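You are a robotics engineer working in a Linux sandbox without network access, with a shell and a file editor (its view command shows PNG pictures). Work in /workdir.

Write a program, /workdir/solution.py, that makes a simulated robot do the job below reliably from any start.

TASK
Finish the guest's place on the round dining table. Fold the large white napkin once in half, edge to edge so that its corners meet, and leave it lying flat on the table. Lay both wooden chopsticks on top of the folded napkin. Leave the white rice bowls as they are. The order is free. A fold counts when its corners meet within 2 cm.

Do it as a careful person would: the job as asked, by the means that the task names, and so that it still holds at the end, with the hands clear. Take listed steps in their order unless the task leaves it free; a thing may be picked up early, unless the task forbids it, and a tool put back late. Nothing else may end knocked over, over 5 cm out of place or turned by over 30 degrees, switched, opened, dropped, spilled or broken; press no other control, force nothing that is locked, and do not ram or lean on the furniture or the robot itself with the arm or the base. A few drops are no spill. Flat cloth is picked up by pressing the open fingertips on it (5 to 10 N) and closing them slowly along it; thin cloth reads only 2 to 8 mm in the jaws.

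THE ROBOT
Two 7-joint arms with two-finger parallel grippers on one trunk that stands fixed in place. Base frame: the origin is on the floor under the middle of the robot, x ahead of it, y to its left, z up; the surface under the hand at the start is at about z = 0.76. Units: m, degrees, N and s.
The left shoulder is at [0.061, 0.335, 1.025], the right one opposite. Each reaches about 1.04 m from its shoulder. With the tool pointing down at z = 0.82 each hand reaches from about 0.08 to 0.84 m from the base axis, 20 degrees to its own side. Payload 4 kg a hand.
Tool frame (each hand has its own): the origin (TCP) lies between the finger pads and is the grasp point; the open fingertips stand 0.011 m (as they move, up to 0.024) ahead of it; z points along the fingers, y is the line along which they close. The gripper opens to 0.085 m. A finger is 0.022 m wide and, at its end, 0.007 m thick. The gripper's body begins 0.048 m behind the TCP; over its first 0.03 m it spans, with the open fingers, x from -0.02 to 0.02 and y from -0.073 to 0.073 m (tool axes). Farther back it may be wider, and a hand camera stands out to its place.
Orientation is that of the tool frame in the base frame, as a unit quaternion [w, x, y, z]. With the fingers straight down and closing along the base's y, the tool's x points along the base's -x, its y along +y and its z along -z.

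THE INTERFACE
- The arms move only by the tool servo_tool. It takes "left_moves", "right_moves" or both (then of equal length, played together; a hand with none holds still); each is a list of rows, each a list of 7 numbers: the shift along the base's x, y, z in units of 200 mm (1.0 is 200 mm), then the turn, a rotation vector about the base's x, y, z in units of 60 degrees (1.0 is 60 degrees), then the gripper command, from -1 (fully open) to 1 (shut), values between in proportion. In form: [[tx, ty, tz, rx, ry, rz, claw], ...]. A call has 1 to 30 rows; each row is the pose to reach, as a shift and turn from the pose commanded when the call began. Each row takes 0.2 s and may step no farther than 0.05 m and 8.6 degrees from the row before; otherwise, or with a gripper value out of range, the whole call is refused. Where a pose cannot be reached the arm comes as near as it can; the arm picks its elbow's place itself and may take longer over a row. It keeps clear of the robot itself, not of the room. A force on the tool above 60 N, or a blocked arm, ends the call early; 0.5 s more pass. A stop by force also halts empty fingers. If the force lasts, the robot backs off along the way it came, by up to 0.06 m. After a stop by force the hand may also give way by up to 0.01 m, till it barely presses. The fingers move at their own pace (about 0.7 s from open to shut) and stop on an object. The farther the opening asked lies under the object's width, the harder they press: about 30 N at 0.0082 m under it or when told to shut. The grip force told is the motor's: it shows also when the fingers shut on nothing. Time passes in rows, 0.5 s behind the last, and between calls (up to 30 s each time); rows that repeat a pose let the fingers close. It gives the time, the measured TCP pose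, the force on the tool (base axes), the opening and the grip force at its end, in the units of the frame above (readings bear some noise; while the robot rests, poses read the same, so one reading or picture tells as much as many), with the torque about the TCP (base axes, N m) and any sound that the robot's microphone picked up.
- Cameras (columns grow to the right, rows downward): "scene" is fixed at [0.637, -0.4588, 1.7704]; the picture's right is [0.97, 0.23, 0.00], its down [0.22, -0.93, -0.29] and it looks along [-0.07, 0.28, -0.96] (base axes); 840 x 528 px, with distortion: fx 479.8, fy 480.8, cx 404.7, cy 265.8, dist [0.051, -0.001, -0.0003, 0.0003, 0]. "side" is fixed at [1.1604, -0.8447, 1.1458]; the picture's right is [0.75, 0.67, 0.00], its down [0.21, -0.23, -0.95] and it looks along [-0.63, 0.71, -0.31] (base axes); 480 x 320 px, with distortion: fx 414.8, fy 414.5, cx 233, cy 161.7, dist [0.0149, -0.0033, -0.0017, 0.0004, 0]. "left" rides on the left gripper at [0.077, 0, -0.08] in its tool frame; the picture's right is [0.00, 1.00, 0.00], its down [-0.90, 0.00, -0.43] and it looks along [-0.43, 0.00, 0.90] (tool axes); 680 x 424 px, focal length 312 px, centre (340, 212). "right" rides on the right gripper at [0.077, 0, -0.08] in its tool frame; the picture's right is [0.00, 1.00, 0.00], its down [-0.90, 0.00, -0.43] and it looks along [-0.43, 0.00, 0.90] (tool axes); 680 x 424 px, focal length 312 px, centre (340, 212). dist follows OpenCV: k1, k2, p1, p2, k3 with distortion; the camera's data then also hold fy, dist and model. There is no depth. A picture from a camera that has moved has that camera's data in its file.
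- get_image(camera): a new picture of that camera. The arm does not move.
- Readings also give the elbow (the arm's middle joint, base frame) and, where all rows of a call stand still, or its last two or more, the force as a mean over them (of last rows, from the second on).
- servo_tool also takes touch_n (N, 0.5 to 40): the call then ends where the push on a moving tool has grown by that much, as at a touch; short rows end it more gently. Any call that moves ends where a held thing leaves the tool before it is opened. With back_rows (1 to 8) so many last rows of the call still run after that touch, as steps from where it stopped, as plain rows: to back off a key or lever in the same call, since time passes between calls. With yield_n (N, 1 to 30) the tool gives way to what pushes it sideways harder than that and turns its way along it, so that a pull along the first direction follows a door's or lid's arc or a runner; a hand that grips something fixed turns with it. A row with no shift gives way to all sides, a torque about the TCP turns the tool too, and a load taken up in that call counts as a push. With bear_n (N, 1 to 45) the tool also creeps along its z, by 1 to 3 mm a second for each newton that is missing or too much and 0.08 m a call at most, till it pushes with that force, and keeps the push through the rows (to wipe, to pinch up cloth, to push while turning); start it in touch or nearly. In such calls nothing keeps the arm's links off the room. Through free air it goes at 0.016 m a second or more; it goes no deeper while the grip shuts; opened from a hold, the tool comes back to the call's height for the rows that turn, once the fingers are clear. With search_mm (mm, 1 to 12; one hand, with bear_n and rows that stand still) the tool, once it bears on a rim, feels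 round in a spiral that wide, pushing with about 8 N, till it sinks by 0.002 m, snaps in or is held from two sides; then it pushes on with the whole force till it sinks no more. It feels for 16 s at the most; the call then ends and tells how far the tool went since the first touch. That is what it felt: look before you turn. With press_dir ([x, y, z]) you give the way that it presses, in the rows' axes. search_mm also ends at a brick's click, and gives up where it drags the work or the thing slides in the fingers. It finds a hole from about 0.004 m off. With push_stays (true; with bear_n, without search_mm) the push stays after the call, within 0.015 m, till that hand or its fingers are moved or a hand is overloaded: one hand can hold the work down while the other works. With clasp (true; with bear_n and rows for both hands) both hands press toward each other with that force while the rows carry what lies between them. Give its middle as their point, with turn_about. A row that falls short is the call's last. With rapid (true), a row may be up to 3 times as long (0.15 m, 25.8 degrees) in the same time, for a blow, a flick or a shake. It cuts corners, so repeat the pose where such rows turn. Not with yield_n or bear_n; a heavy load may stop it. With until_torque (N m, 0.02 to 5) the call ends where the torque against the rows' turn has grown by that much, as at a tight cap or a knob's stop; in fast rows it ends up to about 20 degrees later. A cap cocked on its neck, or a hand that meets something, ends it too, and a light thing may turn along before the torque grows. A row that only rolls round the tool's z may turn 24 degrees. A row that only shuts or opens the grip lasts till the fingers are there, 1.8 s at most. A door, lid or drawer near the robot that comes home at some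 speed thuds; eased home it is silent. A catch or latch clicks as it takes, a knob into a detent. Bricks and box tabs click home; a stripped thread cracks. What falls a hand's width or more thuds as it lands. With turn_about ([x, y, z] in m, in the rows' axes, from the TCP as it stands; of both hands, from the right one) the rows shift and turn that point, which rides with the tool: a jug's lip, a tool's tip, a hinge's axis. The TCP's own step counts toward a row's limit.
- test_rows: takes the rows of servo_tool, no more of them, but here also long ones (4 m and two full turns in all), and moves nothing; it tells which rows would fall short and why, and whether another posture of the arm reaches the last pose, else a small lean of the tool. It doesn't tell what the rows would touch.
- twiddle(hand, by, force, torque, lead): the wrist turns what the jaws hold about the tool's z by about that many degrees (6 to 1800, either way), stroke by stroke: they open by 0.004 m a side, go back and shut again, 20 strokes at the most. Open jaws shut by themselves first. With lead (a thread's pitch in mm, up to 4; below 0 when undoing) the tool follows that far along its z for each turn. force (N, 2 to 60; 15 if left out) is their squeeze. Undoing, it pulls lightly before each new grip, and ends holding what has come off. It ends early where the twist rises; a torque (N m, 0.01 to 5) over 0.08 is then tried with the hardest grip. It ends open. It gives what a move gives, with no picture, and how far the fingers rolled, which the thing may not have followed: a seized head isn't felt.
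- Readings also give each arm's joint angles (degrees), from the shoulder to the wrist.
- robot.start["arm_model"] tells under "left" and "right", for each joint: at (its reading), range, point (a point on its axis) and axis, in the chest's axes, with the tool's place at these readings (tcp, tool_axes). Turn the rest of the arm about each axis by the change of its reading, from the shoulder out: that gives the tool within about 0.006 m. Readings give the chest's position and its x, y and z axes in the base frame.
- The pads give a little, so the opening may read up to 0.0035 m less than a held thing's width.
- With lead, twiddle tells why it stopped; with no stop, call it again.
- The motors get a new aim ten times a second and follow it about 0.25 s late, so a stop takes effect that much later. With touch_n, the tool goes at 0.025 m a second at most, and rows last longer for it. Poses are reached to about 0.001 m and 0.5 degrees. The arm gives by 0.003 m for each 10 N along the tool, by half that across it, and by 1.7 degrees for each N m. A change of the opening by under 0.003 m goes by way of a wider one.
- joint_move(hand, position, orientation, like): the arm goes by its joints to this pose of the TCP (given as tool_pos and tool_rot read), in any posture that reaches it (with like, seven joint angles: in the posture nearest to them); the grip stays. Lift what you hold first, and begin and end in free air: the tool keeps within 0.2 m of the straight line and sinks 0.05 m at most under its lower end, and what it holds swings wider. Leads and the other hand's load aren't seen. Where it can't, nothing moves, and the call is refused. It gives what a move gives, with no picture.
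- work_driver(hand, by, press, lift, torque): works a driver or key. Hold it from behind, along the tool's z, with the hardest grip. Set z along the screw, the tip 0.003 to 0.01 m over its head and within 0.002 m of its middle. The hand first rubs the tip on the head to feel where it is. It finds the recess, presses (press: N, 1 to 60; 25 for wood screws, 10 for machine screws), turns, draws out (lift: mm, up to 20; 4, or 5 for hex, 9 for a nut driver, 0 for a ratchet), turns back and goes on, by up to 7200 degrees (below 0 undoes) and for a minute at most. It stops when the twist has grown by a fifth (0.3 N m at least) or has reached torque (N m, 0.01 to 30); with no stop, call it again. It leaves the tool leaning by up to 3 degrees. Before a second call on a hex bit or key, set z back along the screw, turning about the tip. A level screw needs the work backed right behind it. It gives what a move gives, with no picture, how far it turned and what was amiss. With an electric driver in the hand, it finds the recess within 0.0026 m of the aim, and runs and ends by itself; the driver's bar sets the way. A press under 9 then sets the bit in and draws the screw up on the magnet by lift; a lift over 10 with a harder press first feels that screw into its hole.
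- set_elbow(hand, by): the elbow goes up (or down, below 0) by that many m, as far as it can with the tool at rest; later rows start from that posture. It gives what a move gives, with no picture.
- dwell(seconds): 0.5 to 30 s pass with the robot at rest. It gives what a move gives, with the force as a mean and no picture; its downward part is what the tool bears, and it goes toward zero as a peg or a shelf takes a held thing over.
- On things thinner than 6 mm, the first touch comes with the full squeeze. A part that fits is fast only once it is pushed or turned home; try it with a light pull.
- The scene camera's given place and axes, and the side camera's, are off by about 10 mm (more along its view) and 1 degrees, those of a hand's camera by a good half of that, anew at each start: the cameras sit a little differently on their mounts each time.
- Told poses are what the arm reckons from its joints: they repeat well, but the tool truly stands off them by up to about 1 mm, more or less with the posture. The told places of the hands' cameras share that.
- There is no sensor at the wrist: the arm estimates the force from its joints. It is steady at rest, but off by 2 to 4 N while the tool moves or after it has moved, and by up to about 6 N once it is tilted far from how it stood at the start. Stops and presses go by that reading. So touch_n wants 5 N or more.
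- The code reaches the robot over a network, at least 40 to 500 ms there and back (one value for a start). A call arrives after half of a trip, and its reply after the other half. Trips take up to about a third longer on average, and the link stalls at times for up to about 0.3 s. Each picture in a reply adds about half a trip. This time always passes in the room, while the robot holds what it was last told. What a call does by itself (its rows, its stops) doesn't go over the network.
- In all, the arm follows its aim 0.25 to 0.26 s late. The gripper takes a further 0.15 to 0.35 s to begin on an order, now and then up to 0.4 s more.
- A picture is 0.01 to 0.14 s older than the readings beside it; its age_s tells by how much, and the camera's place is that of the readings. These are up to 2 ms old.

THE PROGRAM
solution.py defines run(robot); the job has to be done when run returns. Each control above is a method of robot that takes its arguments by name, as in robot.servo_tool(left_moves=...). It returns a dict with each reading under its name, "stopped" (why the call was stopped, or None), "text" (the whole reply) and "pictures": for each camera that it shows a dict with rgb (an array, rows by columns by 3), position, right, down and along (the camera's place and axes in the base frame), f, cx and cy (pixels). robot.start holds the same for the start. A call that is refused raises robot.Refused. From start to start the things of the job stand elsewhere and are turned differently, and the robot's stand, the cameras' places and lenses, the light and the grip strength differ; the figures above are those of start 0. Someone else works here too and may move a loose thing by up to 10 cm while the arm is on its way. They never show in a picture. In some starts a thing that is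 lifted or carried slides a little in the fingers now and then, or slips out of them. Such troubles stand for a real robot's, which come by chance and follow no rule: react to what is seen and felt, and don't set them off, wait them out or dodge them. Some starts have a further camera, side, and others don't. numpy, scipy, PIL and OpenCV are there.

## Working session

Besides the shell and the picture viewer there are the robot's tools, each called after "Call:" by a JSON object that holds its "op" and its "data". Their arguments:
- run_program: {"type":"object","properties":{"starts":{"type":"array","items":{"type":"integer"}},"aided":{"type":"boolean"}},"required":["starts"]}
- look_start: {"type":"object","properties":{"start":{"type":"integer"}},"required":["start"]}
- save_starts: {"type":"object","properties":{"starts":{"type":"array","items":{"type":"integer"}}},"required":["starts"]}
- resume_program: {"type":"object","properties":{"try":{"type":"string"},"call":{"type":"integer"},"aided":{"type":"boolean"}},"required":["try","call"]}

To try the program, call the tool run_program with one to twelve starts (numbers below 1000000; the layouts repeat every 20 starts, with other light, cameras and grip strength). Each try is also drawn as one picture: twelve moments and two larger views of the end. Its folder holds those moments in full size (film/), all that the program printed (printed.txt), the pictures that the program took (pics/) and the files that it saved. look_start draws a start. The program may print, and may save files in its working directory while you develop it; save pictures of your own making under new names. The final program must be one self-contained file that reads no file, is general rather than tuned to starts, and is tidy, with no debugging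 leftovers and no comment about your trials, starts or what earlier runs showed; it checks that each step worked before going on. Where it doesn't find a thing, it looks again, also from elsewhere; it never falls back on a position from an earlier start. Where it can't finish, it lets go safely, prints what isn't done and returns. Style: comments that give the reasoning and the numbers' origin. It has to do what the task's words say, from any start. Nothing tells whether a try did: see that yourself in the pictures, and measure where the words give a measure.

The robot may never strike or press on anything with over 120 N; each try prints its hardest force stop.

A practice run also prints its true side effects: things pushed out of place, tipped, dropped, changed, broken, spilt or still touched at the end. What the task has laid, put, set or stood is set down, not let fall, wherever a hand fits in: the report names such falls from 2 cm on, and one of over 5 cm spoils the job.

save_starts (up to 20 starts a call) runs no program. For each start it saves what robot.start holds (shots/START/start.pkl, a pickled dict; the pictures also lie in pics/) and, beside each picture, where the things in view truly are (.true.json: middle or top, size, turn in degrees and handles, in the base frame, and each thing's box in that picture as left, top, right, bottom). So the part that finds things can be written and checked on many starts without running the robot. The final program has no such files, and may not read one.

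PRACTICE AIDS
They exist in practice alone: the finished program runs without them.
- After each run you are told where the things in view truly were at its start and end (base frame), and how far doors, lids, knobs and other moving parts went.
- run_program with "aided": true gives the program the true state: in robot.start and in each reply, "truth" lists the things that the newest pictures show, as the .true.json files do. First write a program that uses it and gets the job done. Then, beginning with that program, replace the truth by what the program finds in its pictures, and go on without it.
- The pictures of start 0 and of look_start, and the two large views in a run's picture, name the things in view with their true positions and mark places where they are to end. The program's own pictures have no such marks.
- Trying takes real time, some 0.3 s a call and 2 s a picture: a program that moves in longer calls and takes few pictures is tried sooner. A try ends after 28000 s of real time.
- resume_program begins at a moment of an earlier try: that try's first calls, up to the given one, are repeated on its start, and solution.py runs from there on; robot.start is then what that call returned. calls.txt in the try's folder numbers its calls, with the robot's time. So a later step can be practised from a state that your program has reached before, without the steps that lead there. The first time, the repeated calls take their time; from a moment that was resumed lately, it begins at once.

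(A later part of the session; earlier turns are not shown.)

View /workdir/dev/m1.png

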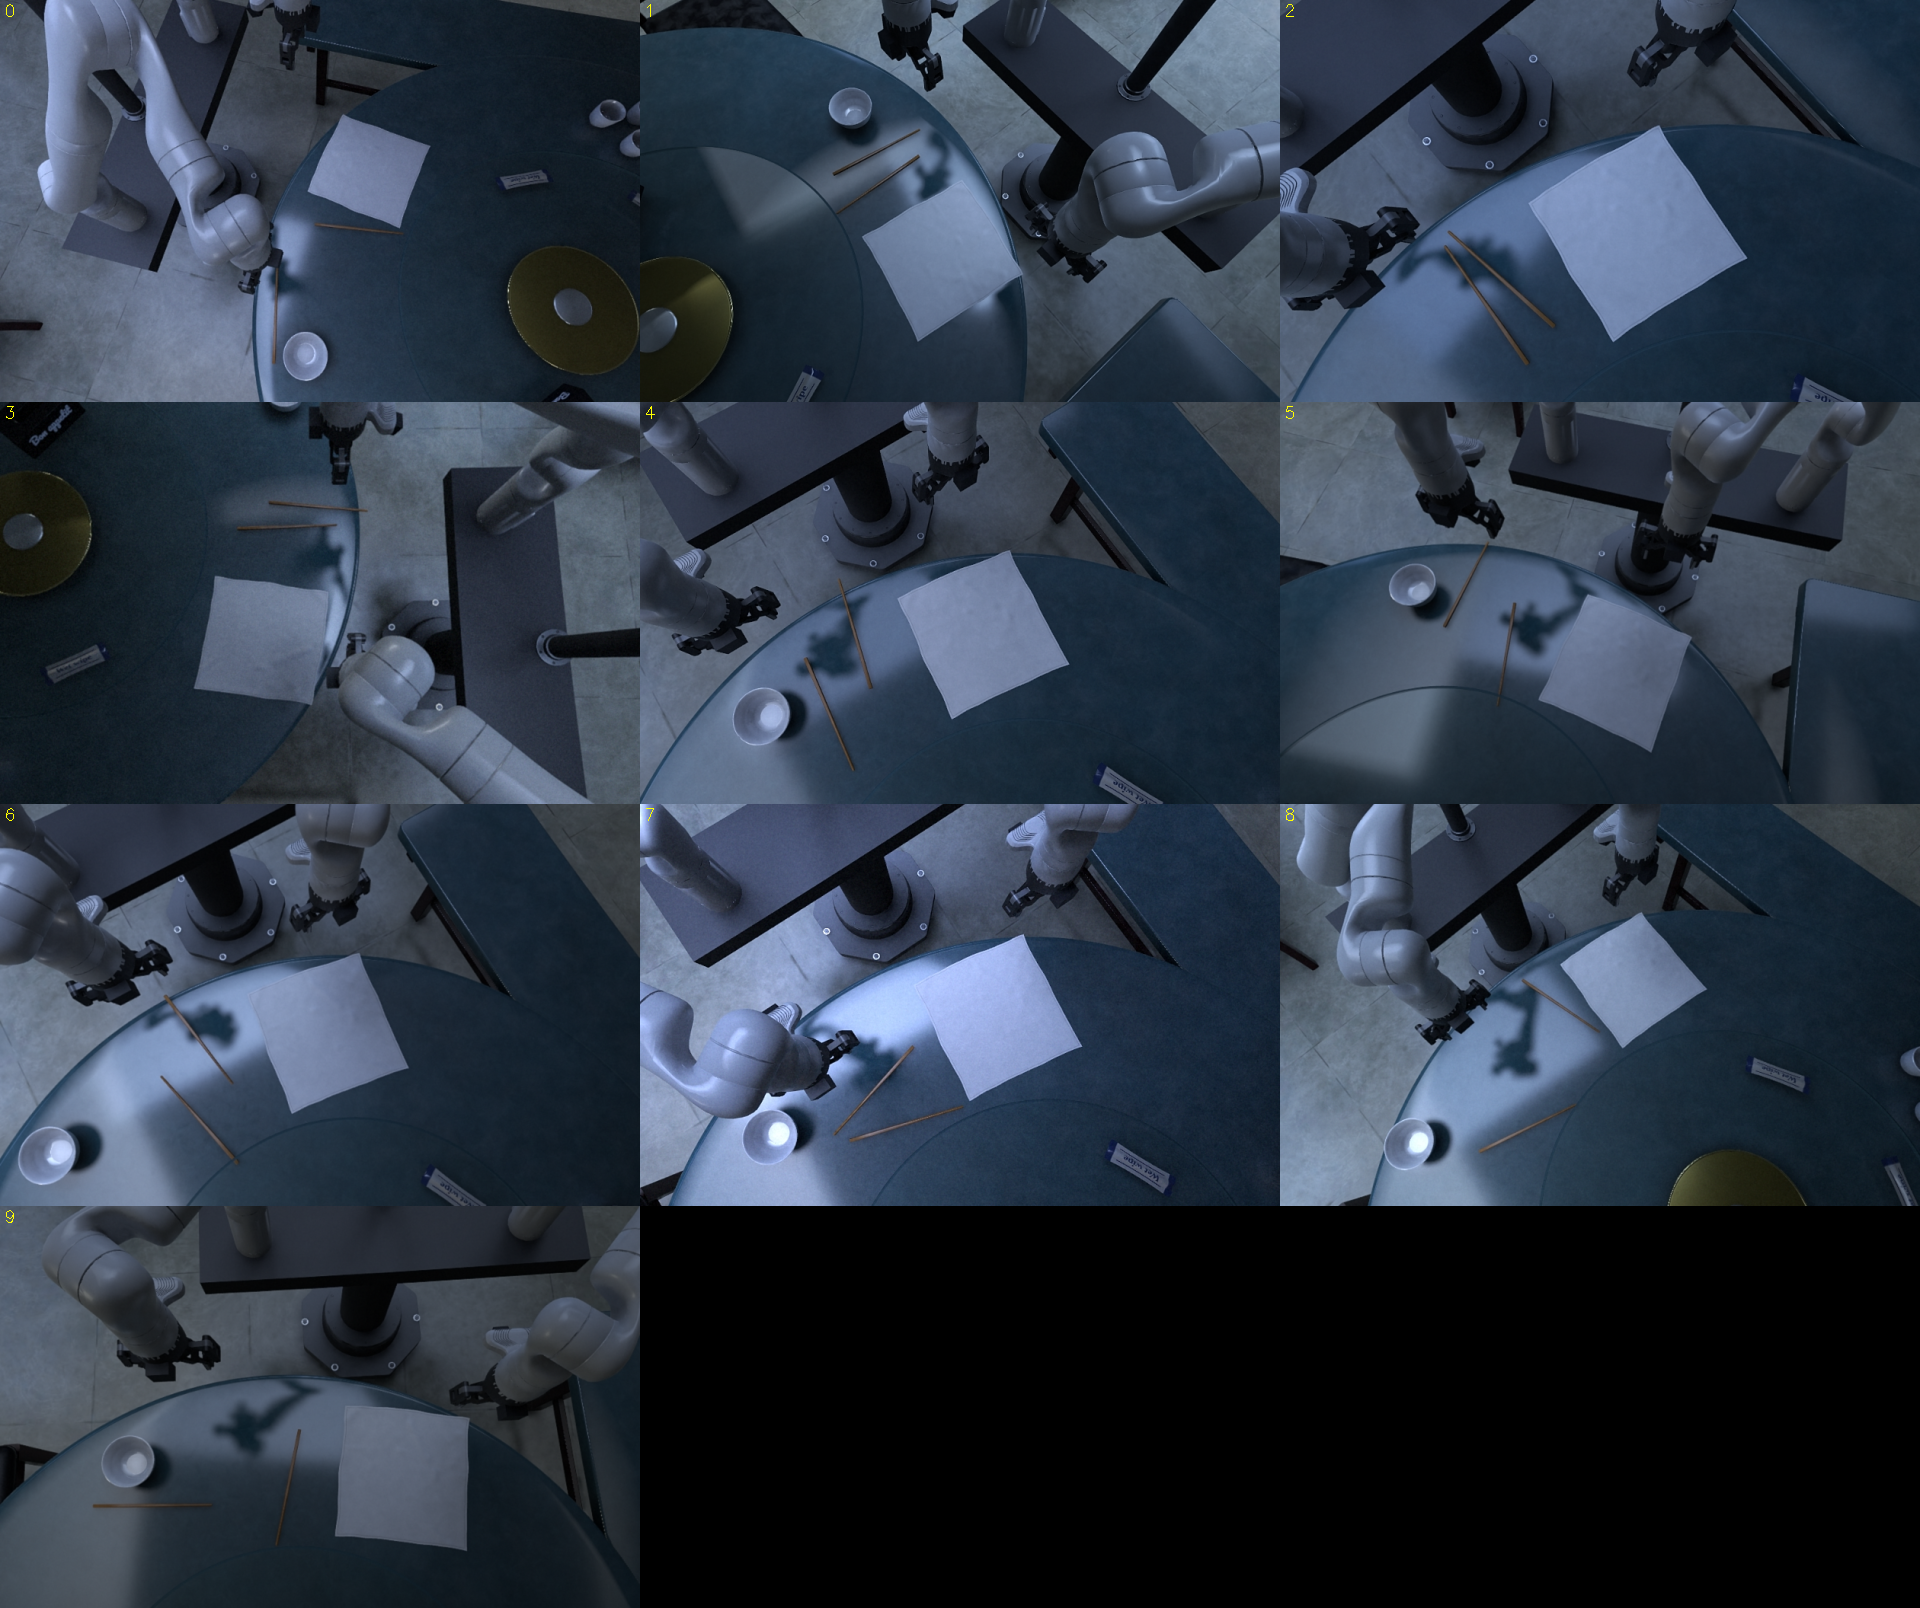

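View /workdir/dev/m2.png

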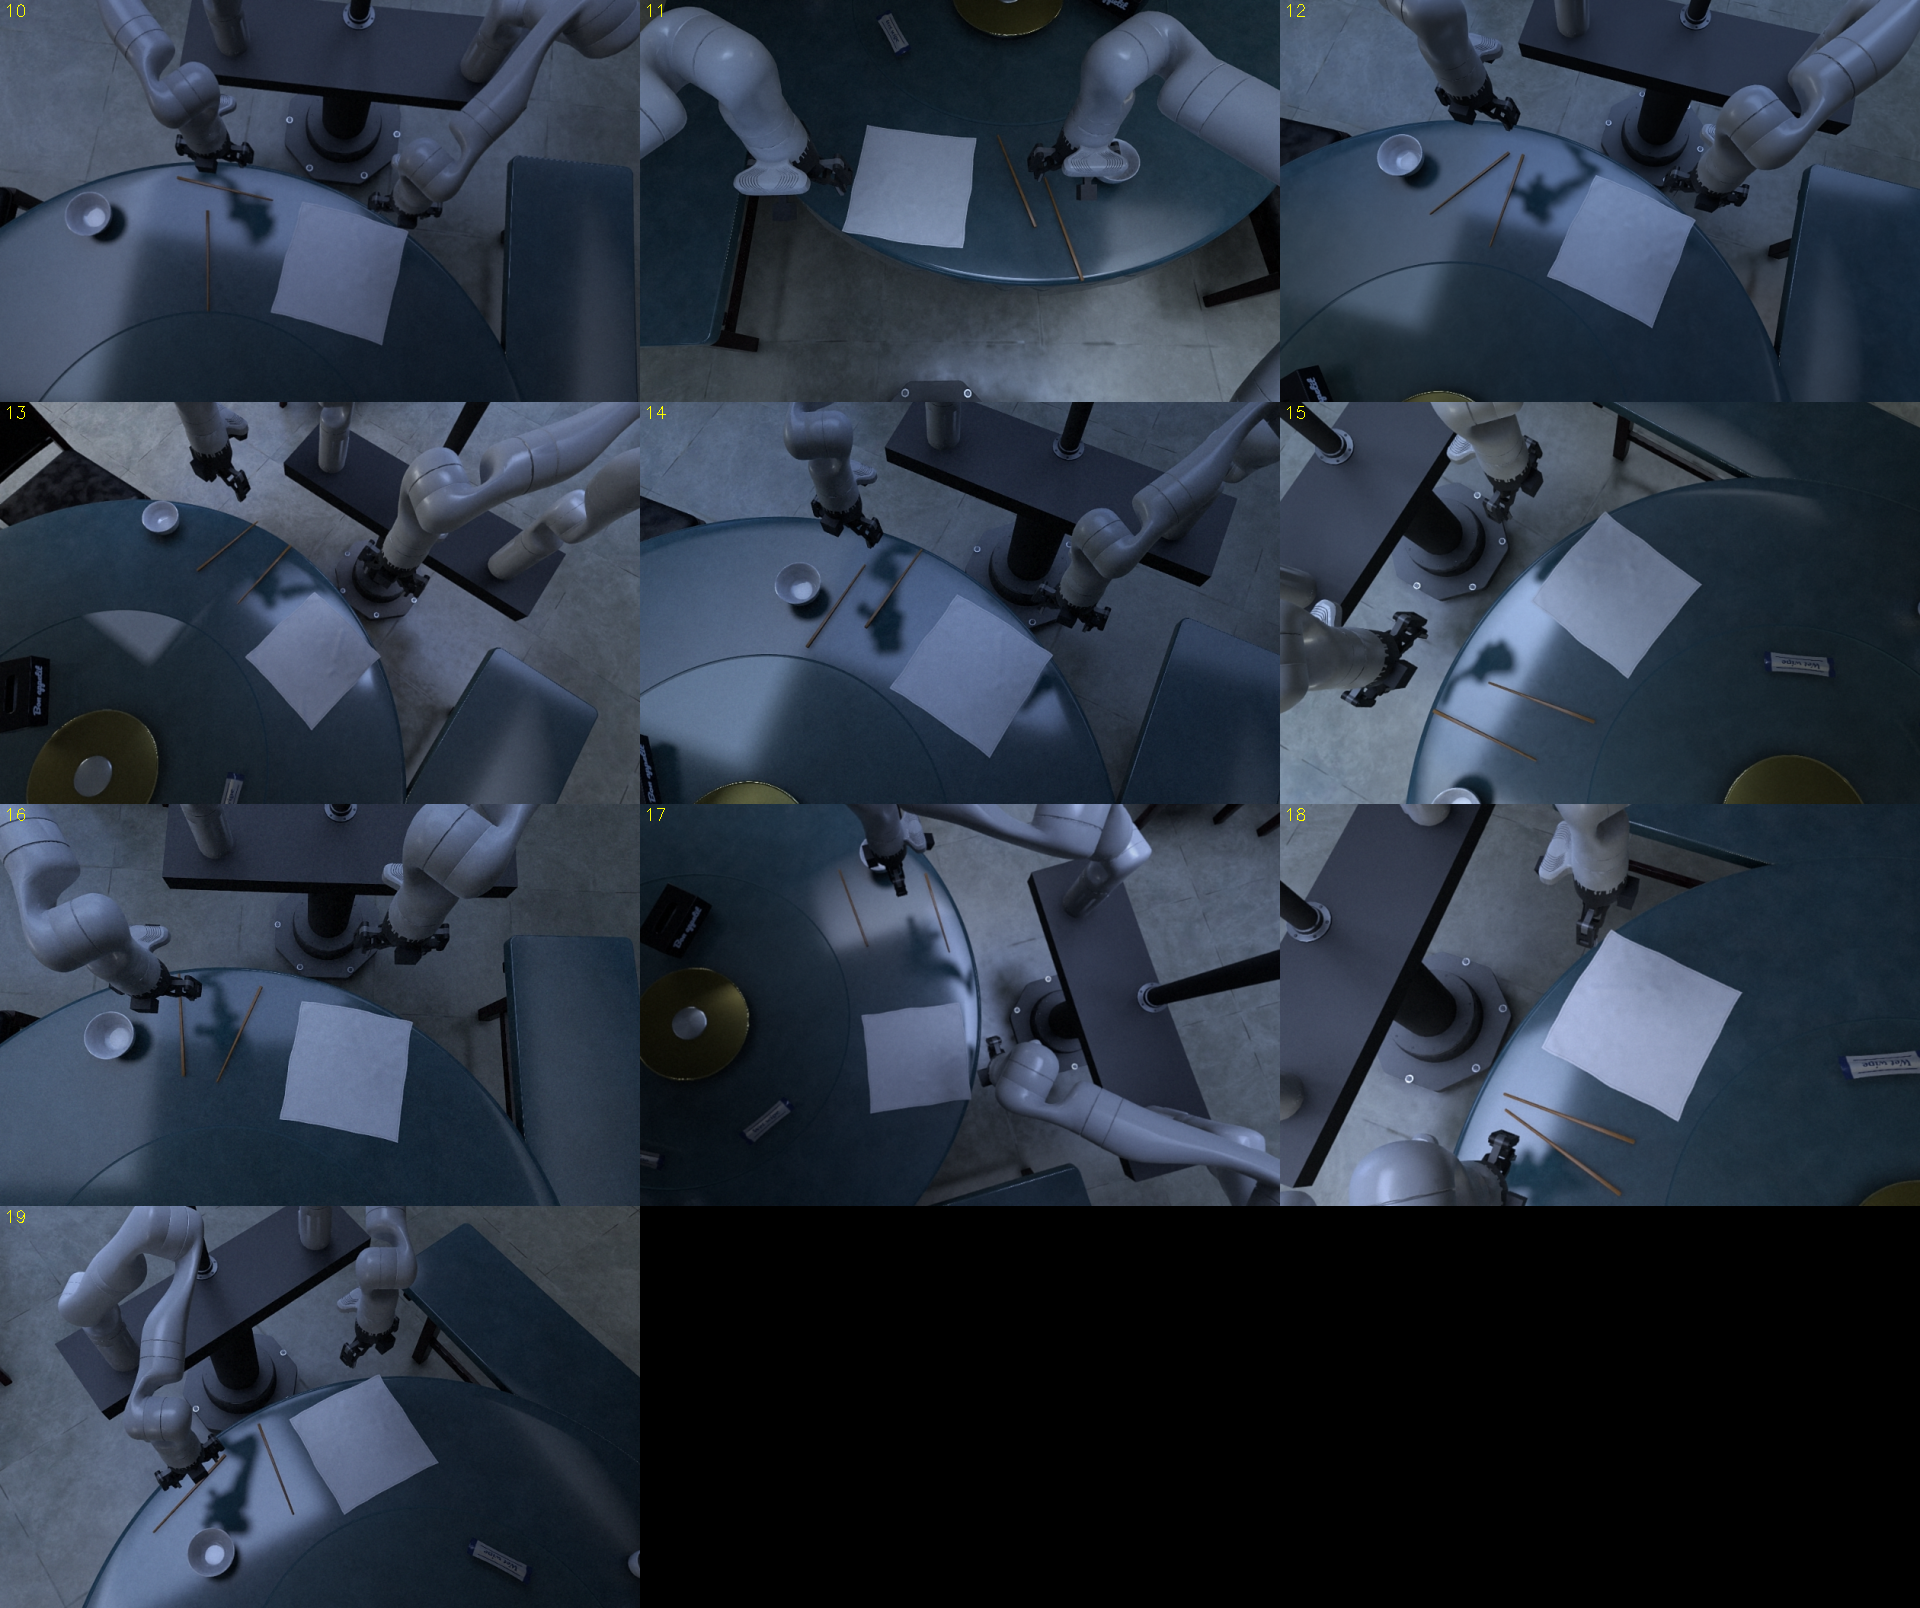

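View /workdir/dev/m3.png

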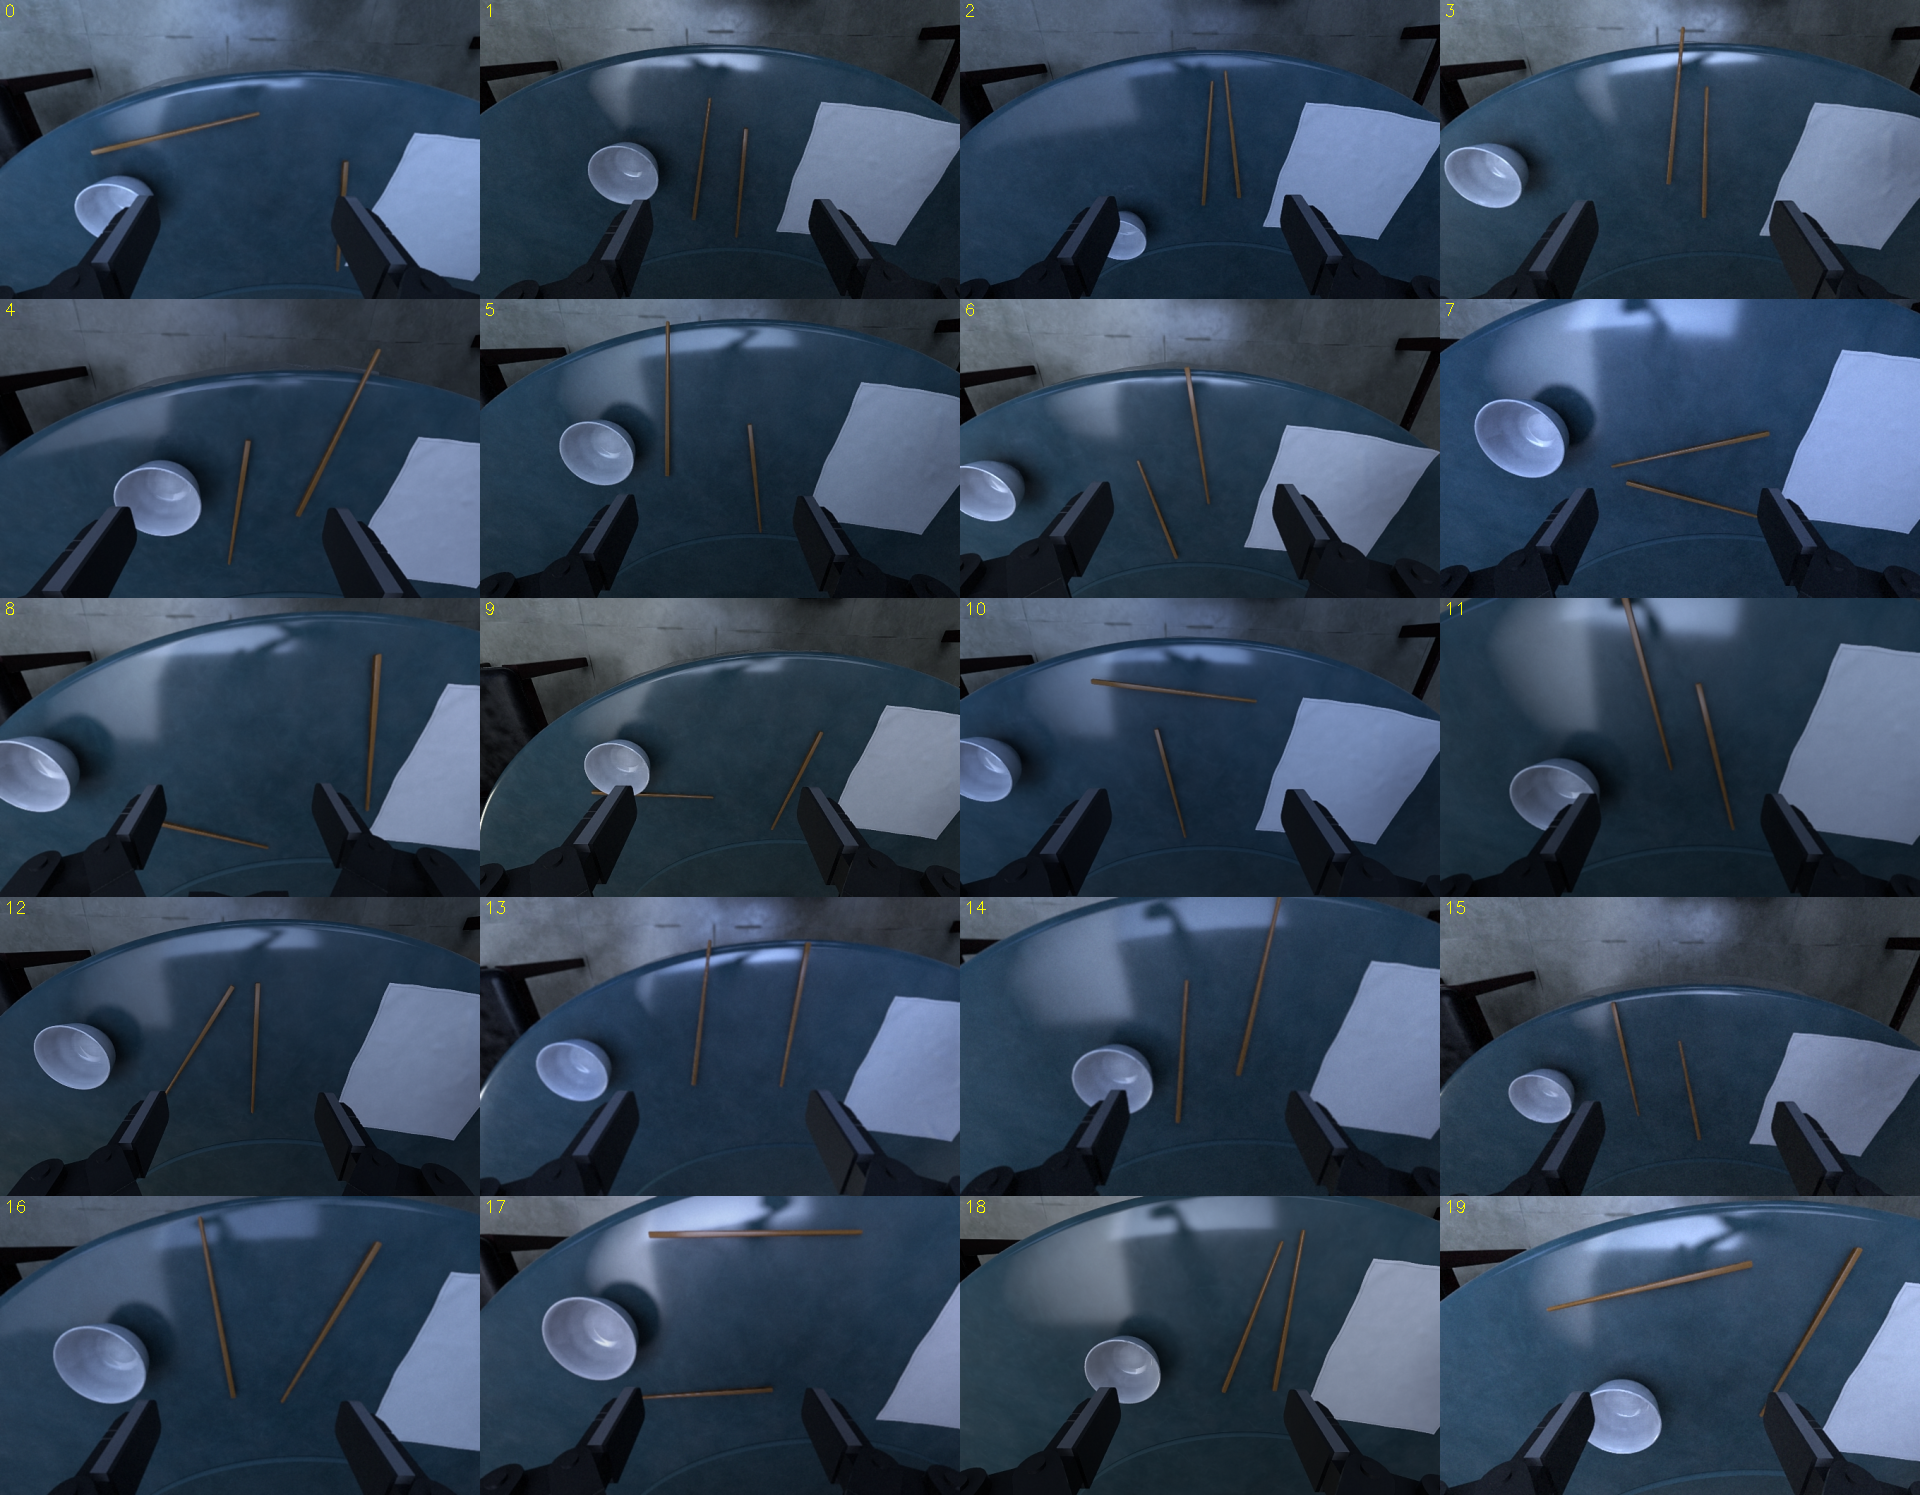

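```bash
cd /workdir; cat > dev/lib.py <<'E'
import numpy as np, cv2, time, pickle
from scipy.spatial.transform import Rotation as Rot
HANDS=('left','right')
def quat_rot(q): return Rot.from_quat([q[1],q[2],q[3],q[0]])
DOWN=Rot.from_matrix(np.diag([-1.,1,-1]))
def rz(a): return Rot.from_euler('z',a,degrees=True)
def claw(w): return float(np.clip(1-2*w/0.085,-1,1))
class Arms:
    def __init__(s,robot):
        s.r=robot; s.last=robot.start
        s.grip={h:(claw(robot.start[h+'_gripper_width']) if robot.start[h+'_grip_force']<5 else 1.0) for h in HANDS}
    def pose(s,h): return np.array(s.last[h+'_tool_pos']),quat_rot(s.last[h+'_tool_rot'])
    def rows(s,h,poses):
        p0,r0=s.pose(h)
        return [[*((p-p0)/0.2).tolist(),*(np.degrees((r*r0.inv()).as_rotvec())/60).tolist(),g] for p,r,g in poses]
    def play(s,paths,**kw):
        n=max(len(p) for p in paths.values())
        for i in range(0,n,30):
            a={h+'_moves':s.rows(h,(p+[p[-1]]*(n-len(p)))[i:i+30]) for h,p in paths.items()}
            s.last=s.r.servo_tool(**a,**kw)
            for h in paths: s.grip[h]=a[h+'_moves'][-1][6]
            if s.last['stopped']: print('stopped',s.last['stopped']); break
        return s.last
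    def go(s,goals,step=0.04,**kw):
        n=1
        for h,(p,r,g) in goals.items():
            p0,r0=s.pose(h)
            n=max(n,int(np.ceil(np.linalg.norm(np.array(p)-p0)/step)),int(np.ceil(np.degrees((r*r0.inv()).magnitude())/8)))
        paths={}
        for h,(p,r,g) in goals.items():
            p0,r0=s.pose(h); rv=(r*r0.inv()).as_rotvec()
            paths[h]=[(p0+(np.array(p)-p0)*k/n,Rot.from_rotvec(rv*k/n)*r0,s.grip[h] if g is None else g) for k in range(1,n+1)]
        return s.play(paths,**kw)
    def show(s,tag=''):
        l=s.last
        print(tag,'t',l['t'],*[f"| {h} {l[h+'_tool_pos']} F {l[h+'_ft_force']} w {l[h+'_gripper_width']} g {l[h+'_grip_force']}" for h in HANDS], list(l.get('pictures',{})))
def napkin(rep):
    t=rep.get('truth'); 
    if isinstance(t,dict): t=t.get('things',t)
    for o in t or []:
        if o['name']=='napkin': return o
E
cat > dev/e1.py <<'E'
def run(robot):
    A=Arms(robot)
    print(robot.start['truth'])
    c=np.array(napkin(robot.start)['corners'])
    fr,fl,nl,nr=c
    for h in HANDS:
        for x in (0.78,0.82,0.86,0.9):
            for y in ((0.14,0.09) if h=='left' else (-0.13,-0.18)):
                for tilt in (0,-20,20):
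                    r=Rot.from_euler('y',tilt,degrees=True)*DOWN
                    rep=robot.test_rows(**{h+'_moves':A.rows(h,[(np.array([x,y,0.785]),r,-1)])})
                    print(h,x,y,tilt,rep['text'][:300].replace('\n',' '))
    u=(fr-nr); u/=np.linalg.norm(u); v=np.array([-u[1],u[0],0])
    yaw=np.degrees(np.arctan2(u[1],u[0]))
    R=rz(yaw)*DOWN
    W=0.035
    pl=nl+0.016*u-0.028*v; pr=nr+0.016*u+0.028*v
    t0=time.time()
    A.go({'left':([*pl[:2],0.82],R,claw(W)),'right':([*pr[:2],0.82],R,claw(W))}); A.show('above')
    print(A.last['text'], A.last.keys())
    A.go({'left':([*pl[:2],0.79],R,None),'right':([*pr[:2],0.79],R,None)}); A.show('near')
    for h,p in (('left',pl),('right',pr)):
        A.go({h:([*p[:2],0.77],R,None)},step=0.003,touch_n=5); A.show('touch')
        print(A.last['text'])
    for cam in ('left','right','side'): robot.get_image(camera=cam)
    A.play({h:[(*A.pose(h),g) for g in [claw(W)]*3+list(np.linspace(claw(W),1,15))+[1,1]] for h in HANDS},bear_n=7); A.show('pinch')
    print(A.last['text'])
    for cam in ('left','right','side'): r=robot.get_image(camera=cam)
    print(napkin(r))
    A.go({h:(A.pose(h)[0]+[0,0,0.05]+0.01*u,R,None) for h in HANDS},step=0.01); A.show('lift')
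    for cam in ('left','right','side','scene'): r=robot.get_image(camera=cam)
    print(napkin(r))
E
cat dev/lib.py dev/e1.py > solution.py
```

```text
(no output)
```

Call:
{"op": "run_program", "data": {"starts": [0], "aided": true}}

```text
start 0: the program ran to its end; ended at 37 s after 64 calls; force stops 0; side effects: napkin is still touched; picture: runs/002_start0/film.png
truly, at the start (base frame, m): napkin middle [0.695, -0.024, 0.76], its own corners [[0.858, 0.09, 0.761], [0.581, 0.131, 0.763], [0.536, -0.138, 0.761], [0.815, -0.18, 0.761]], 96% lying open; dining table top [0.72, -0.1, 0.76], turned 180.0 degrees; chopstick middle [0.538, -0.482, 0.763], turned 104.0 degrees; chopstick middle [0.704, -0.211, 0.763], turned 8.0 degrees; rice bowl middle [0.64, -0.56, 0.789], turned 180.0 degrees
truly, at the end (base frame, m): napkin middle [0.691, -0.026, 0.773], its own corners [[0.851, 0.09, 0.761], [0.593, 0.115, 0.795], [0.55, -0.115, 0.791], [0.812, -0.179, 0.761]], 88% lying open; dining table top [0.72, -0.1, 0.76], turned 180.0 degrees; chopstick middle [0.538, -0.482, 0.763], turned 104.0 degrees; chopstick middle [0.704, -0.211, 0.763], turned 8.0 degrees

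left_elbow: [0.3911, 0.2581, 1.2752]
right_tool_pos: [0.5567, -0.1132, 0.7843]
right_tool_rot: [0.001, 0.074, 0.997, -0.003]
right_ft_force: [-1.1, 0.8, 0.9]
right_moment: [-0.24, -0.19, -0.06]
right_gripper_width: 0.0352
right_grip_force: 0.3
right_joint angles: [55.7, 62.5, 63.5, 86.5, -58.2, 68.4, -170.5]
right_elbow: [0.279, -0.0249, 1.214]
right joints allow a turn about the tool's z of: [10.0, -360.0]
chest position: [0.0001, -0.0, 1.0247]
chest axes: [[1.0, 0.0, 0.0], [0.0, 1.0, 0.0], [0.0, 0.0, 1.0]]
stopped in row 4 (right hand): the force on the tool changed by as much as was asked; the commanded pose now lies on the row's line, as far along as the tool got
pinch t 32.5 | left [0.5942, 0.0995, 0.785] F [-1.1, 1.1, 7.8] w 0.002 g 15.8 | right [0.5572, -0.111, 0.7852] F [0.0, 3.4, 7.0] w 0.002 g 30.1 []
t: 32.5
left_tool_pos: [0.5942, 0.0995, 0.785]
left_tool_rot: [0.0, 0.076, 0.997, -0.003]
left_ft_force: [-1.1, 1.1, 7.8]
left_mean force: [-1.55, 1.59, 6.92]
left_moment: [-0.35, -0.12, -0.04]
left_gripper_width: 0.002
left_grip_force: 15.8
left_joint angles: [13.0, 53.9, -19.7, 74.7, 19.1, 54.5, 152.5]
left_elbow: [0.3909, 0.2591, 1.275]
right_tool_pos: [0.5572, -0.111, 0.7852]
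right_tool_rot: [0.001, 0.073, 0.997, 0.001]
right_ft_force: [0.0, 3.4, 7.0]
right_mean force: [-0.71, 2.74, 6.89]
right_moment: [-0.22, -0.15, 0.04]
right_gripper_width: 0.002
right_grip_force: 30.1
right_joint angles: [55.5, 62.2, 63.1, 86.4, -58.3, 68.3, -170.5]
right_elbow: [0.28, -0.026, 1.2159]
left joints allow a turn about the tool's z of: [40.0, -240.0]
right joints allow a turn about the tool's z of: [10.0, -360.0]
chest position: [-0.0001, -0.0, 1.0247]
chest axes: [[1.0, 0.0, 0.0003], [0.0, 1.0, 0.0], [-0.0003, 0.0, 1.0]]
{'name': 'napkin', 'centre': [0.691, -0.026, 0.761], 'corners': [[0.813, -0.18, 0.761], [0.854, 0.089, 0.761], [0.582, 0.119, 0.762], [0.541, -0.12, 0.76]], 'top_z': 0.772, 'own_corners': [[0.854, 0.089, 0.761], [0.582, 0.119, 0.762], [0.541, -0.12, 0.76], [0.813, -0.18, 0.761]], 'lies_open': 0.92}
lift t 35.4 | left [0.6022, 0.0973, 0.8311] F [-1.7, -0.7, -3.4] w 0.002 g 16.6 | right [0.5663, -0.1138, 0.8304] F [0.2, 4.0, -1.4] w 0.002 g 29.9 []
{'name': 'napkin', 'centre': [0.691, -0.026, 0.773], 'corners': [[0.812, -0.179, 0.761], [0.851, 0.09, 0.761], [0.593, 0.115, 0.795], [0.55, -0.115, 0.791]], 'top_z': 0.814, 'own_corners': [[0.851, 0.09, 0.761], [0.593, 0.115, 0.795], [0.55, -0.115, 0.791], [0.812, -0.179, 0.761]], 'lies_open': 0.88}
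```

```bash
cd /workdir; ls runs/002_start0 runs/002_start0/*/; cat runs/002_start0/calls.txt | tail -22 | cut -c1-200; head -c 14000 runs/002_start0/printed.txt
```

```text
runs/002_start0:
calls.txt
film
film.png
pics
printed.txt
solution.py

runs/002_start0/film/:
00_0s.png
01_5s.png
02_5s.png
03_10s.png
04_10s.png
05_16s.png
06_16s.png
07_33s.png
08_33s.png
09_37s.png
10_37s.png
11_37s.png

runs/002_start0/pics/:
000_left.json
000_left.png
000_right.json
000_right.png
000_scene.json
000_scene.png
000_side.json
000_side.png
056_left.json
056_left.png
057_right.json
057_right.png
058_side.json
058_side.png
061_left.json
061_left.png
062_right.json
062_right.png
063_side.json
063_side.png
065_left.json
065_left.png
066_right.json
066_right.png
067_side.json
067_side.png
068_scene.json
068_scene.png
43 9.2 s test_rows
44 9.5 s test_rows
45 9.7 s test_rows
46 9.9 s test_rows
47 10.1 s test_rows
48 10.3 s test_rows
49 13.6 s servo_tool
50 14.7 s servo_tool
51 16.4 s servo_tool
52 17.9 s servo_tool
53 18.1 s get_image
54 18.5 s get_image
55 18.9 s get_image
56 32.5 s servo_tool
57 32.7 s get_image
58 33.1 s get_image
59 33.4 s get_image
60 35.4 s servo_tool
61 35.7 s get_image
62 36.0 s get_image
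63 36.4 s get_image
64 36.7 s get_image
[{'name': 'napkin', 'centre': [0.695, -0.024, 0.76], 'corners': [[0.815, -0.18, 0.761], [0.858, 0.09, 0.761], [0.581, 0.131, 0.763], [0.536, -0.138, 0.761]], 'top_z': 0.763, 'own_corners': [[0.858, 0.09, 0.761], [0.581, 0.131, 0.763], [0.536, -0.138, 0.761], [0.815, -0.18, 0.761]], 'lies_open': 0.96}, {'name': 'dining table', 'top': [0.72, -0.1, 0.76], 'size': [0.22, 0.48], 'yaw': 180.0}, {'name': 'chopstick', 'centre': [0.538, -0.482, 0.763], 'size': [0.25, 0.007, 0.007], 'yaw': 104.0, 'tilt': 0, 'foot_top_z': [0.759, 0.768]}, {'name': 'chopstick', 'centre': [0.704, -0.211, 0.763], 'size': [0.25, 0.007, 0.007], 'yaw': 8.0, 'tilt': 0, 'foot_top_z': [0.759, 0.768]}, {'name': 'rice bowl', 'centre': [0.64, -0.56, 0.789], 'size': [0.107, 0.107, 0.059], 'yaw': 180.0, 'tilt': 0, 'foot_top_z': [0.76, 0.819]}]
left 0.78 0.14 0 left hand would fall short: row 1 (row 1: joint 4 at its end (1 is at the shoulder); short by 0.013 m and 0.0 degrees; no clear posture reaches the last pose from here; it does with the tool turned by [0.0, -15.0, 0.0] degrees about the base axes)
left 0.78 0.14 -20 every row is in reach
left 0.78 0.14 20 left hand would fall short: row 1 (row 1: joint 4 at its end (1 is at the shoulder); short by 0.131 m and 6.0 degrees; no clear posture reaches the last pose from here)
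left 0.78 0.09 0 left hand would fall short: row 1 (row 1: joint 4 at its end (1 is at the shoulder); short by 0.036 m and 0.0 degrees; no clear posture reaches the last pose from here; it does with the tool turned by [0.0, -15.0, 0.0] degrees about the base axes)
left 0.78 0.09 -20 every row is in reach
left 0.78 0.09 20 left hand would fall short: row 1 (row 1: joint 4 at its end (1 is at the shoulder); short by 0.142 m and 6.0 degrees; no clear posture reaches the last pose from here)
left 0.82 0.14 0 left hand would fall short: row 1 (row 1: joint 4 at its end (1 is at the shoulder); short by 0.07 m and 0.0 degrees; no clear posture reaches the last pose from here; it does with the tool turned by [0.0, -30.0, 0.0] degrees about the base axes)
left 0.82 0.14 -20 every row is in reach
left 0.82 0.14 20 left hand would fall short: row 1 (row 1: joint 4 at its end (1 is at the shoulder); short by 0.173 m and 8.0 degrees; no clear posture reaches the last pose from here)
left 0.82 0.09 0 left hand would fall short: row 1 (row 1: joint 4 at its end (1 is at the shoulder); short by 0.09 m and 0.0 degrees; no clear posture reaches the last pose from here; it does with the tool turned by [0.0, -30.0, 0.0] degrees about the base axes)
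left 0.82 0.09 -20 every row is in reach
left 0.82 0.09 20 left hand would fall short: row 1 (row 1: joint 4 at its end (1 is at the shoulder); short by 0.183 m and 8.0 degrees; no clear posture reaches the last pose from here)
left 0.86 0.14 0 left hand would fall short: row 1 (row 1: joint 4 at its end (1 is at the shoulder); short by 0.124 m and 0.0 degrees; no clear posture reaches the last pose from here; it does with the tool turned by [0.0, -30.0, 0.0] degrees about the base axes)
left 0.86 0.14 -20 every row is in reach
left 0.86 0.14 20 left hand would fall short: row 1 (row 1: joint 4 at its end (1 is at the shoulder); short by 0.214 m and 9.0 degrees; no clear posture reaches the last pose from here)
left 0.86 0.09 0 left hand would fall short: row 1 (row 1: joint 4 at its end (1 is at the shoulder); short by 0.14 m and 0.0 degrees; no clear posture reaches the last pose from here)
left 0.86 0.09 -20 every row is in reach
left 0.86 0.09 20 left hand would fall short: row 1 (row 1: joint 4 at its end (1 is at the shoulder); short by 0.223 m and 9.0 degrees; no clear posture reaches the last pose from here)
left 0.9 0.14 0 left hand would fall short: row 1 (row 1: joint 4 at its end (1 is at the shoulder); short by 0.174 m and 0.0 degrees; no clear posture reaches the last pose from here)
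left 0.9 0.14 -20 left hand would fall short: row 1 (row 1: joint 4 at its end (1 is at the shoulder); short by 0.037 m and 1.0 degrees; no clear posture reaches the last pose from here; it does with the tool turned by [0.0, -30.0, 0.0] degrees about the base axes)
left 0.9 0.14 20 left hand would fall short: row 1 (row 1: joint 4 at its end (1 is at the shoulder); short by 0.254 m and 10.0 degrees; no clear posture reaches the last pose from here)
left 0.9 0.09 0 left hand would fall short: row 1 (row 1: joint 4 at its end (1 is at the shoulder); short by 0.189 m and 0.0 degrees; no clear posture reaches the last pose from here)
left 0.9 0.09 -20 left hand would fall short: row 1 (row 1: joint 4 at its end (1 is at the shoulder); short by 0.061 m and 2.0 degrees; no clear posture reaches the last pose from here; it does with the tool turned by [0.0, -30.0, 0.0] degrees about the base axes)
left 0.9 0.09 20 left hand would fall short: row 1 (row 1: joint 4 at its end (1 is at the shoulder); short by 0.263 m and 10.0 degrees; no clear posture reaches the last pose from here)
right 0.78 -0.13 0 right hand would fall short: row 1 (row 1: joint 7 at its end (1 is at the shoulder); short by 0.057 m and 0.0 degrees; no clear posture reaches the last pose from here; it does with the tool turned by [11.0, -11.0, 0.0] degrees about the base axes)
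right 0.78 -0.13 -20 every row is in reach
right 0.78 -0.13 20 right hand would fall short: row 1 (row 1: joint 7 at its end (1 is at the shoulder); short by 0.14 m and 6.0 degrees; no clear posture reaches the last pose from here)
right 0.78 -0.18 0 right hand would fall short: row 1 (row 1: joint 7 at its end (1 is at the shoulder); short by 0.03 m and 0.0 degrees; no clear posture reaches the last pose from here; it does with the tool turned by [11.0, -11.0, 0.0] degrees about the base axes)
right 0.78 -0.18 -20 every row is in reach
right 0.78 -0.18 20 right hand would fall short: row 1 (row 1: joint 7 at its end (1 is at the shoulder); short by 0.121 m and 6.0 degrees; no clear posture reaches the last pose from here)
right 0.82 -0.13 0 right hand would fall short: row 1 (row 1: joint 7 at its end (1 is at the shoulder); short by 0.1 m and 0.0 degrees; no clear posture reaches the last pose from here; it does with the tool turned by [21.0, -21.0, 0.0] degrees about the base axes)
right 0.82 -0.13 -20 every row is in reach
right 0.82 -0.13 20 right hand would fall short: row 1 (row 1: joint 7 at its end (1 is at the shoulder); short by 0.176 m and 8.0 degrees; no clear posture reaches the last pose from here)
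right 0.82 -0.18 0 right hand would fall short: row 1 (row 1: joint 7 at its end (1 is at the shoulder); short by 0.077 m and 0.0 degrees; no clear posture reaches the last pose from here; it does with the tool turned by [21.0, -21.0, 0.0] degrees about the base axes)
right 0.82 -0.18 -20 every row is in reach
right 0.82 -0.18 20 right hand would fall short: row 1 (row 1: joint 7 at its end (1 is at the shoulder); short by 0.156 m and 8.0 degrees; no clear posture reaches the last pose from here)
right 0.86 -0.13 0 right hand would fall short: row 1 (row 1: joint 7 at its end (1 is at the shoulder); short by 0.141 m and 0.0 degrees; no clear posture reaches the last pose from here; it does with the tool turned by [0.0, -30.0, 0.0] degrees about the base axes)
right 0.86 -0.13 -20 right hand would fall short: row 1 (row 1: joint 7 at its end (1 is at the shoulder); short by 0.032 m and 1.0 degrees; another posture of the arm reaches the last pose)
right 0.86 -0.13 20 right hand would fall short: row 1 (row 1: joint 7 at its end (1 is at the shoulder); short by 0.212 m and 9.0 degrees; no clear posture reaches the last pose from here)
right 0.86 -0.18 0 right hand would fall short: row 1 (row 1: joint 7 at its end (1 is at the shoulder); short by 0.116 m and 0.0 degrees; no clear posture reaches the last pose from here; it does with the tool turned by [0.0, -30.0, 0.0] degrees about the base axes)
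right 0.86 -0.18 -20 every row is in reach
right 0.86 -0.18 20 right hand would fall short: row 1 (row 1: joint 7 at its end (1 is at the shoulder); short by 0.193 m and 8.0 degrees; no clear posture reaches the last pose from here)
right 0.9 -0.13 0 right hand would fall short: row 1 (row 1: joint 7 at its end (1 is at the shoulder); short by 0.183 m and 0.0 degrees; no clear posture reaches the last pose from here)
right 0.9 -0.13 -20 right hand would fall short: row 1 (row 1: joint 7 at its end (1 is at the shoulder); short by 0.081 m and 3.0 degrees; no clear posture reaches the last pose from here; it does with the tool turned by [20.0, -21.0, 7.0] degrees about the base axes)
right 0.9 -0.13 20 right hand would fall short: row 1 (row 1: joint 7 at its end (1 is at the shoulder); short by 0.244 m and 10.0 degrees; no clear posture reaches the last pose from here)
right 0.9 -0.18 0 right hand would fall short: row 1 (row 1: joint 7 at its end (1 is at the shoulder); short by 0.159 m and 0.0 degrees; no clear posture reaches the last pose from here)
right 0.9 -0.18 -20 right hand would fall short: row 1 (row 1: joint 7 at its end (1 is at the shoulder); short by 0.05 m and 2.0 degrees; no clear posture reaches the last pose from here; it does with the tool turned by [0.0, -15.0, 0.0] degrees about the base axes)
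right 0.9 -0.18 20 right hand would fall short: row 1 (row 1: joint 7 at its end (1 is at the shoulder); short by 0.229 m and 9.0 degrees; no clear posture reaches the last pose from here)
above t 13.6 | left [0.5922, 0.1015, 0.8198] F [-1.9, 1.2, -0.8] w 0.0355 g 0.0 | right [0.5558, -0.1129, 0.8201] F [0.0, 0.9, -0.6] w 0.0348 g 0.1 []
t: 13.6
left_tool_pos: [0.5922, 0.1015, 0.8198]
left_tool_rot: [0.001, 0.072, 0.997, 0.002]
left_ft_force: [-1.9, 1.2, -0.8]
left_moment: [-0.24, -0.17, -0.14]
left_gripper_width: 0.0355
left_grip_force: 0.0
left_joint angles: [13.3, 50.7, -19.5, 74.0, 17.9, 58.3, 152.8]
left_elbow: [0.3769, 0.261, 1.2928]
right_tool_pos: [0.5558, -0.1129, 0.8201]
right_tool_rot: [-0.002, 0.074, 0.997, 0.001]
right_ft_force: [0.0, 0.9, -0.6]
right_moment: [-0.23, -0.15, 0.13]
right_gripper_width: 0.0348
right_grip_force: 0.1
right_joint angles: [56.2, 59.6, 65.8, 85.3, -55.9, 72.0, -171.7]
right_elbow: [0.271, -0.0309, 1.233]
left joints allow a turn about the tool's z of: [40.0, -260.0]
right joints allow a turn about the tool's z of: [10.0, -360.0]
chest position: [0.0001, -0.0, 1.0247]
chest axes: [[1.0, 0.0, 0.0], [0.0, 1.0, 0.0], [0.0, 0.0, 1.0]] dict_keys(['stopped', 'text', 't', 'left_tool_pos', 'left_tool_rot', 'left_ft_force', 'left_moment', 'left_gripper_width', 'left_grip_force', 'left_joint angles', 'left_elbow', 'right_tool_pos', 'right_tool_rot', 'right_ft_force', 'right_moment', 'right_gripper_width', 'right_grip_force', 'right_joint angles', 'right_elbow', "left joints allow a turn about the tool's z of", "right joints allow a turn about the tool's z of", 'chest position', 'chest axes', 'truth', 'pictures'])
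near t 14.7 | left [0.5927, 0.1008, 0.7901] F [-2.9, 2.4, 0.0] w 0.0355 g 0.0 | right [0.5562, -0.1132, 0.7905] F [-0.9, 0.5, 0.4] w 0.0348 g 0.1 []
stopped stopped in row 5 (left hand): the force on the tool changed by as much as was asked; the commanded pose now lies on the row's line, as far along as the tool got
touch t 16.4 | left [0.5935, 0.1, 0.7843] F [-2.1, 1.9, 1.7] w 0.0355 g 0.7 | right [0.5562, -0.1133, 0.7905] F [-0.6, 0.5, 0.3] w 0.0348 g 0.0 []
t: 16.4
left_tool_pos: [0.5935, 0.1, 0.7843]
left_tool_rot: [-0.002, 0.077, 0.997, 0.0]
left_ft_force: [-2.1, 1.9, 1.7]
left_moment: [-0.29, -0.28, -0.1]
left_gripper_width: 0.0355
left_grip_force: 0.7
left_joint angles: [13.3, 53.9, -19.3, 74.7, 19.0, 54.7, 152.6]
left_elbow: [0.3911, 0.2579, 1.2741]
right_tool_pos: [0.5562, -0.1133, 0.7905]
right_tool_rot: [0.001, 0.074, 0.997, -0.003]
right_ft_force: [-0.6, 0.5, 0.3]
right_moment: [-0.07, -0.31, 0.07]
right_gripper_width: 0.0348
right_grip_force: 0.0
right_joint angles: [55.9, 62.0, 64.0, 86.4, -57.8, 68.9, -170.7]
right_elbow: [0.2771, -0.0251, 1.2169]
left joints allow a turn about the tool's z of: [40.0, -240.0]
chest position: [0.0001, -0.0, 1.0247]
chest axes: [[1.0, 0.0, 0.0], [0.0, 1.0, 0.0], [0.0, 0.0, 1.0]]
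stopped in row 5 (left hand): the force on the tool changed by as much as was asked; the commanded pose now lies on the row's line, as far along as the tool got
stopped stopped in row 4 (right hand): the force on the tool changed by as much as was asked; the commanded pose now lies on the row's line, as far along as the tool got
touch t 17.9 | left [0.593, 0.1011, 0.7843] F [-1.9, 3.4, 1.7] w 0.0355 g 0.1 | right [0.5567, -0.1132, 0.7843] F [-1.1, 0.8, 0.9] w 0.0352 g 0.3 []
t: 17.9
left_tool_pos: [0.593, 0.1011, 0.7843]
left_tool_rot: [-0.002, 0.077, 0.997, 0.0]
left_ft_force: [-1.9, 3.4, 1.7]
left_moment: [-0.48, -0.2, 0.03]
left_gripper_width: 0.0355
left_grip_force: 0.1
left_joint angles: [13.2, 53.8, -19.3, 74.9, 19.0, 54.6, 152.6]
left_elbow: [0.3911, 0.2581, 1.2752]
right_tool_pos: [0.5567, -0.1132, 0.7843]
right_tool_rot: [0.001, 0.074, 0.997, -0.003]
right_ft_force: [-1.1, 0.8, 0.9]
right_moment: [-0.24, -0.19, -0.06]
right_gripper_width: 0.0352
right_grip_force: 0.3
right_joint angles: [55.7, 62.5, 63.5, 86.5, -58.2, 68.4, -170.5]
right_elbow: [0.279, -0.0249, 1.214]
right joints allow a turn about the tool's z of: [10.0, -360.0]
chest position: [0.0001, -0.0, 1.0247]
chest axes: [[1.0, 0.0, 0.0], [0.0, 1.0, 0.0], [0.0, 0.0, 1.0]]
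stopped in row 4 (right hand): the force on the tool changed by as much as was asked; the commanded pose now lies on the row's line, as far along as the tool got
pinch t 32.5 | left [0.5942, 0.0995, 0.785] F [-1.1, 1.1, 7.8] w 0.002 g 15.8 | right [0.5572, -0.111, 0.7852] F [0.0, 3.4, 7.0] w 0.002 g 30.1 []
t: 32.5
left_tool_pos: [0.5942, 0.0995, 0.785]
left_tool_rot: [0.0, 0.076, 0.997, -0.003]
left_ft_force: [-1.1, 1.1, 7.8]
left_mean force: [-1.55, 1.59, 6.92]
left_moment: [-0.35, -0.12, -0.04]
left_gripper_width: 0.002
left_grip_force: 15.8
left_joint angles: [13.0, 53.9, -19.7, 74.7, 19.1,
```

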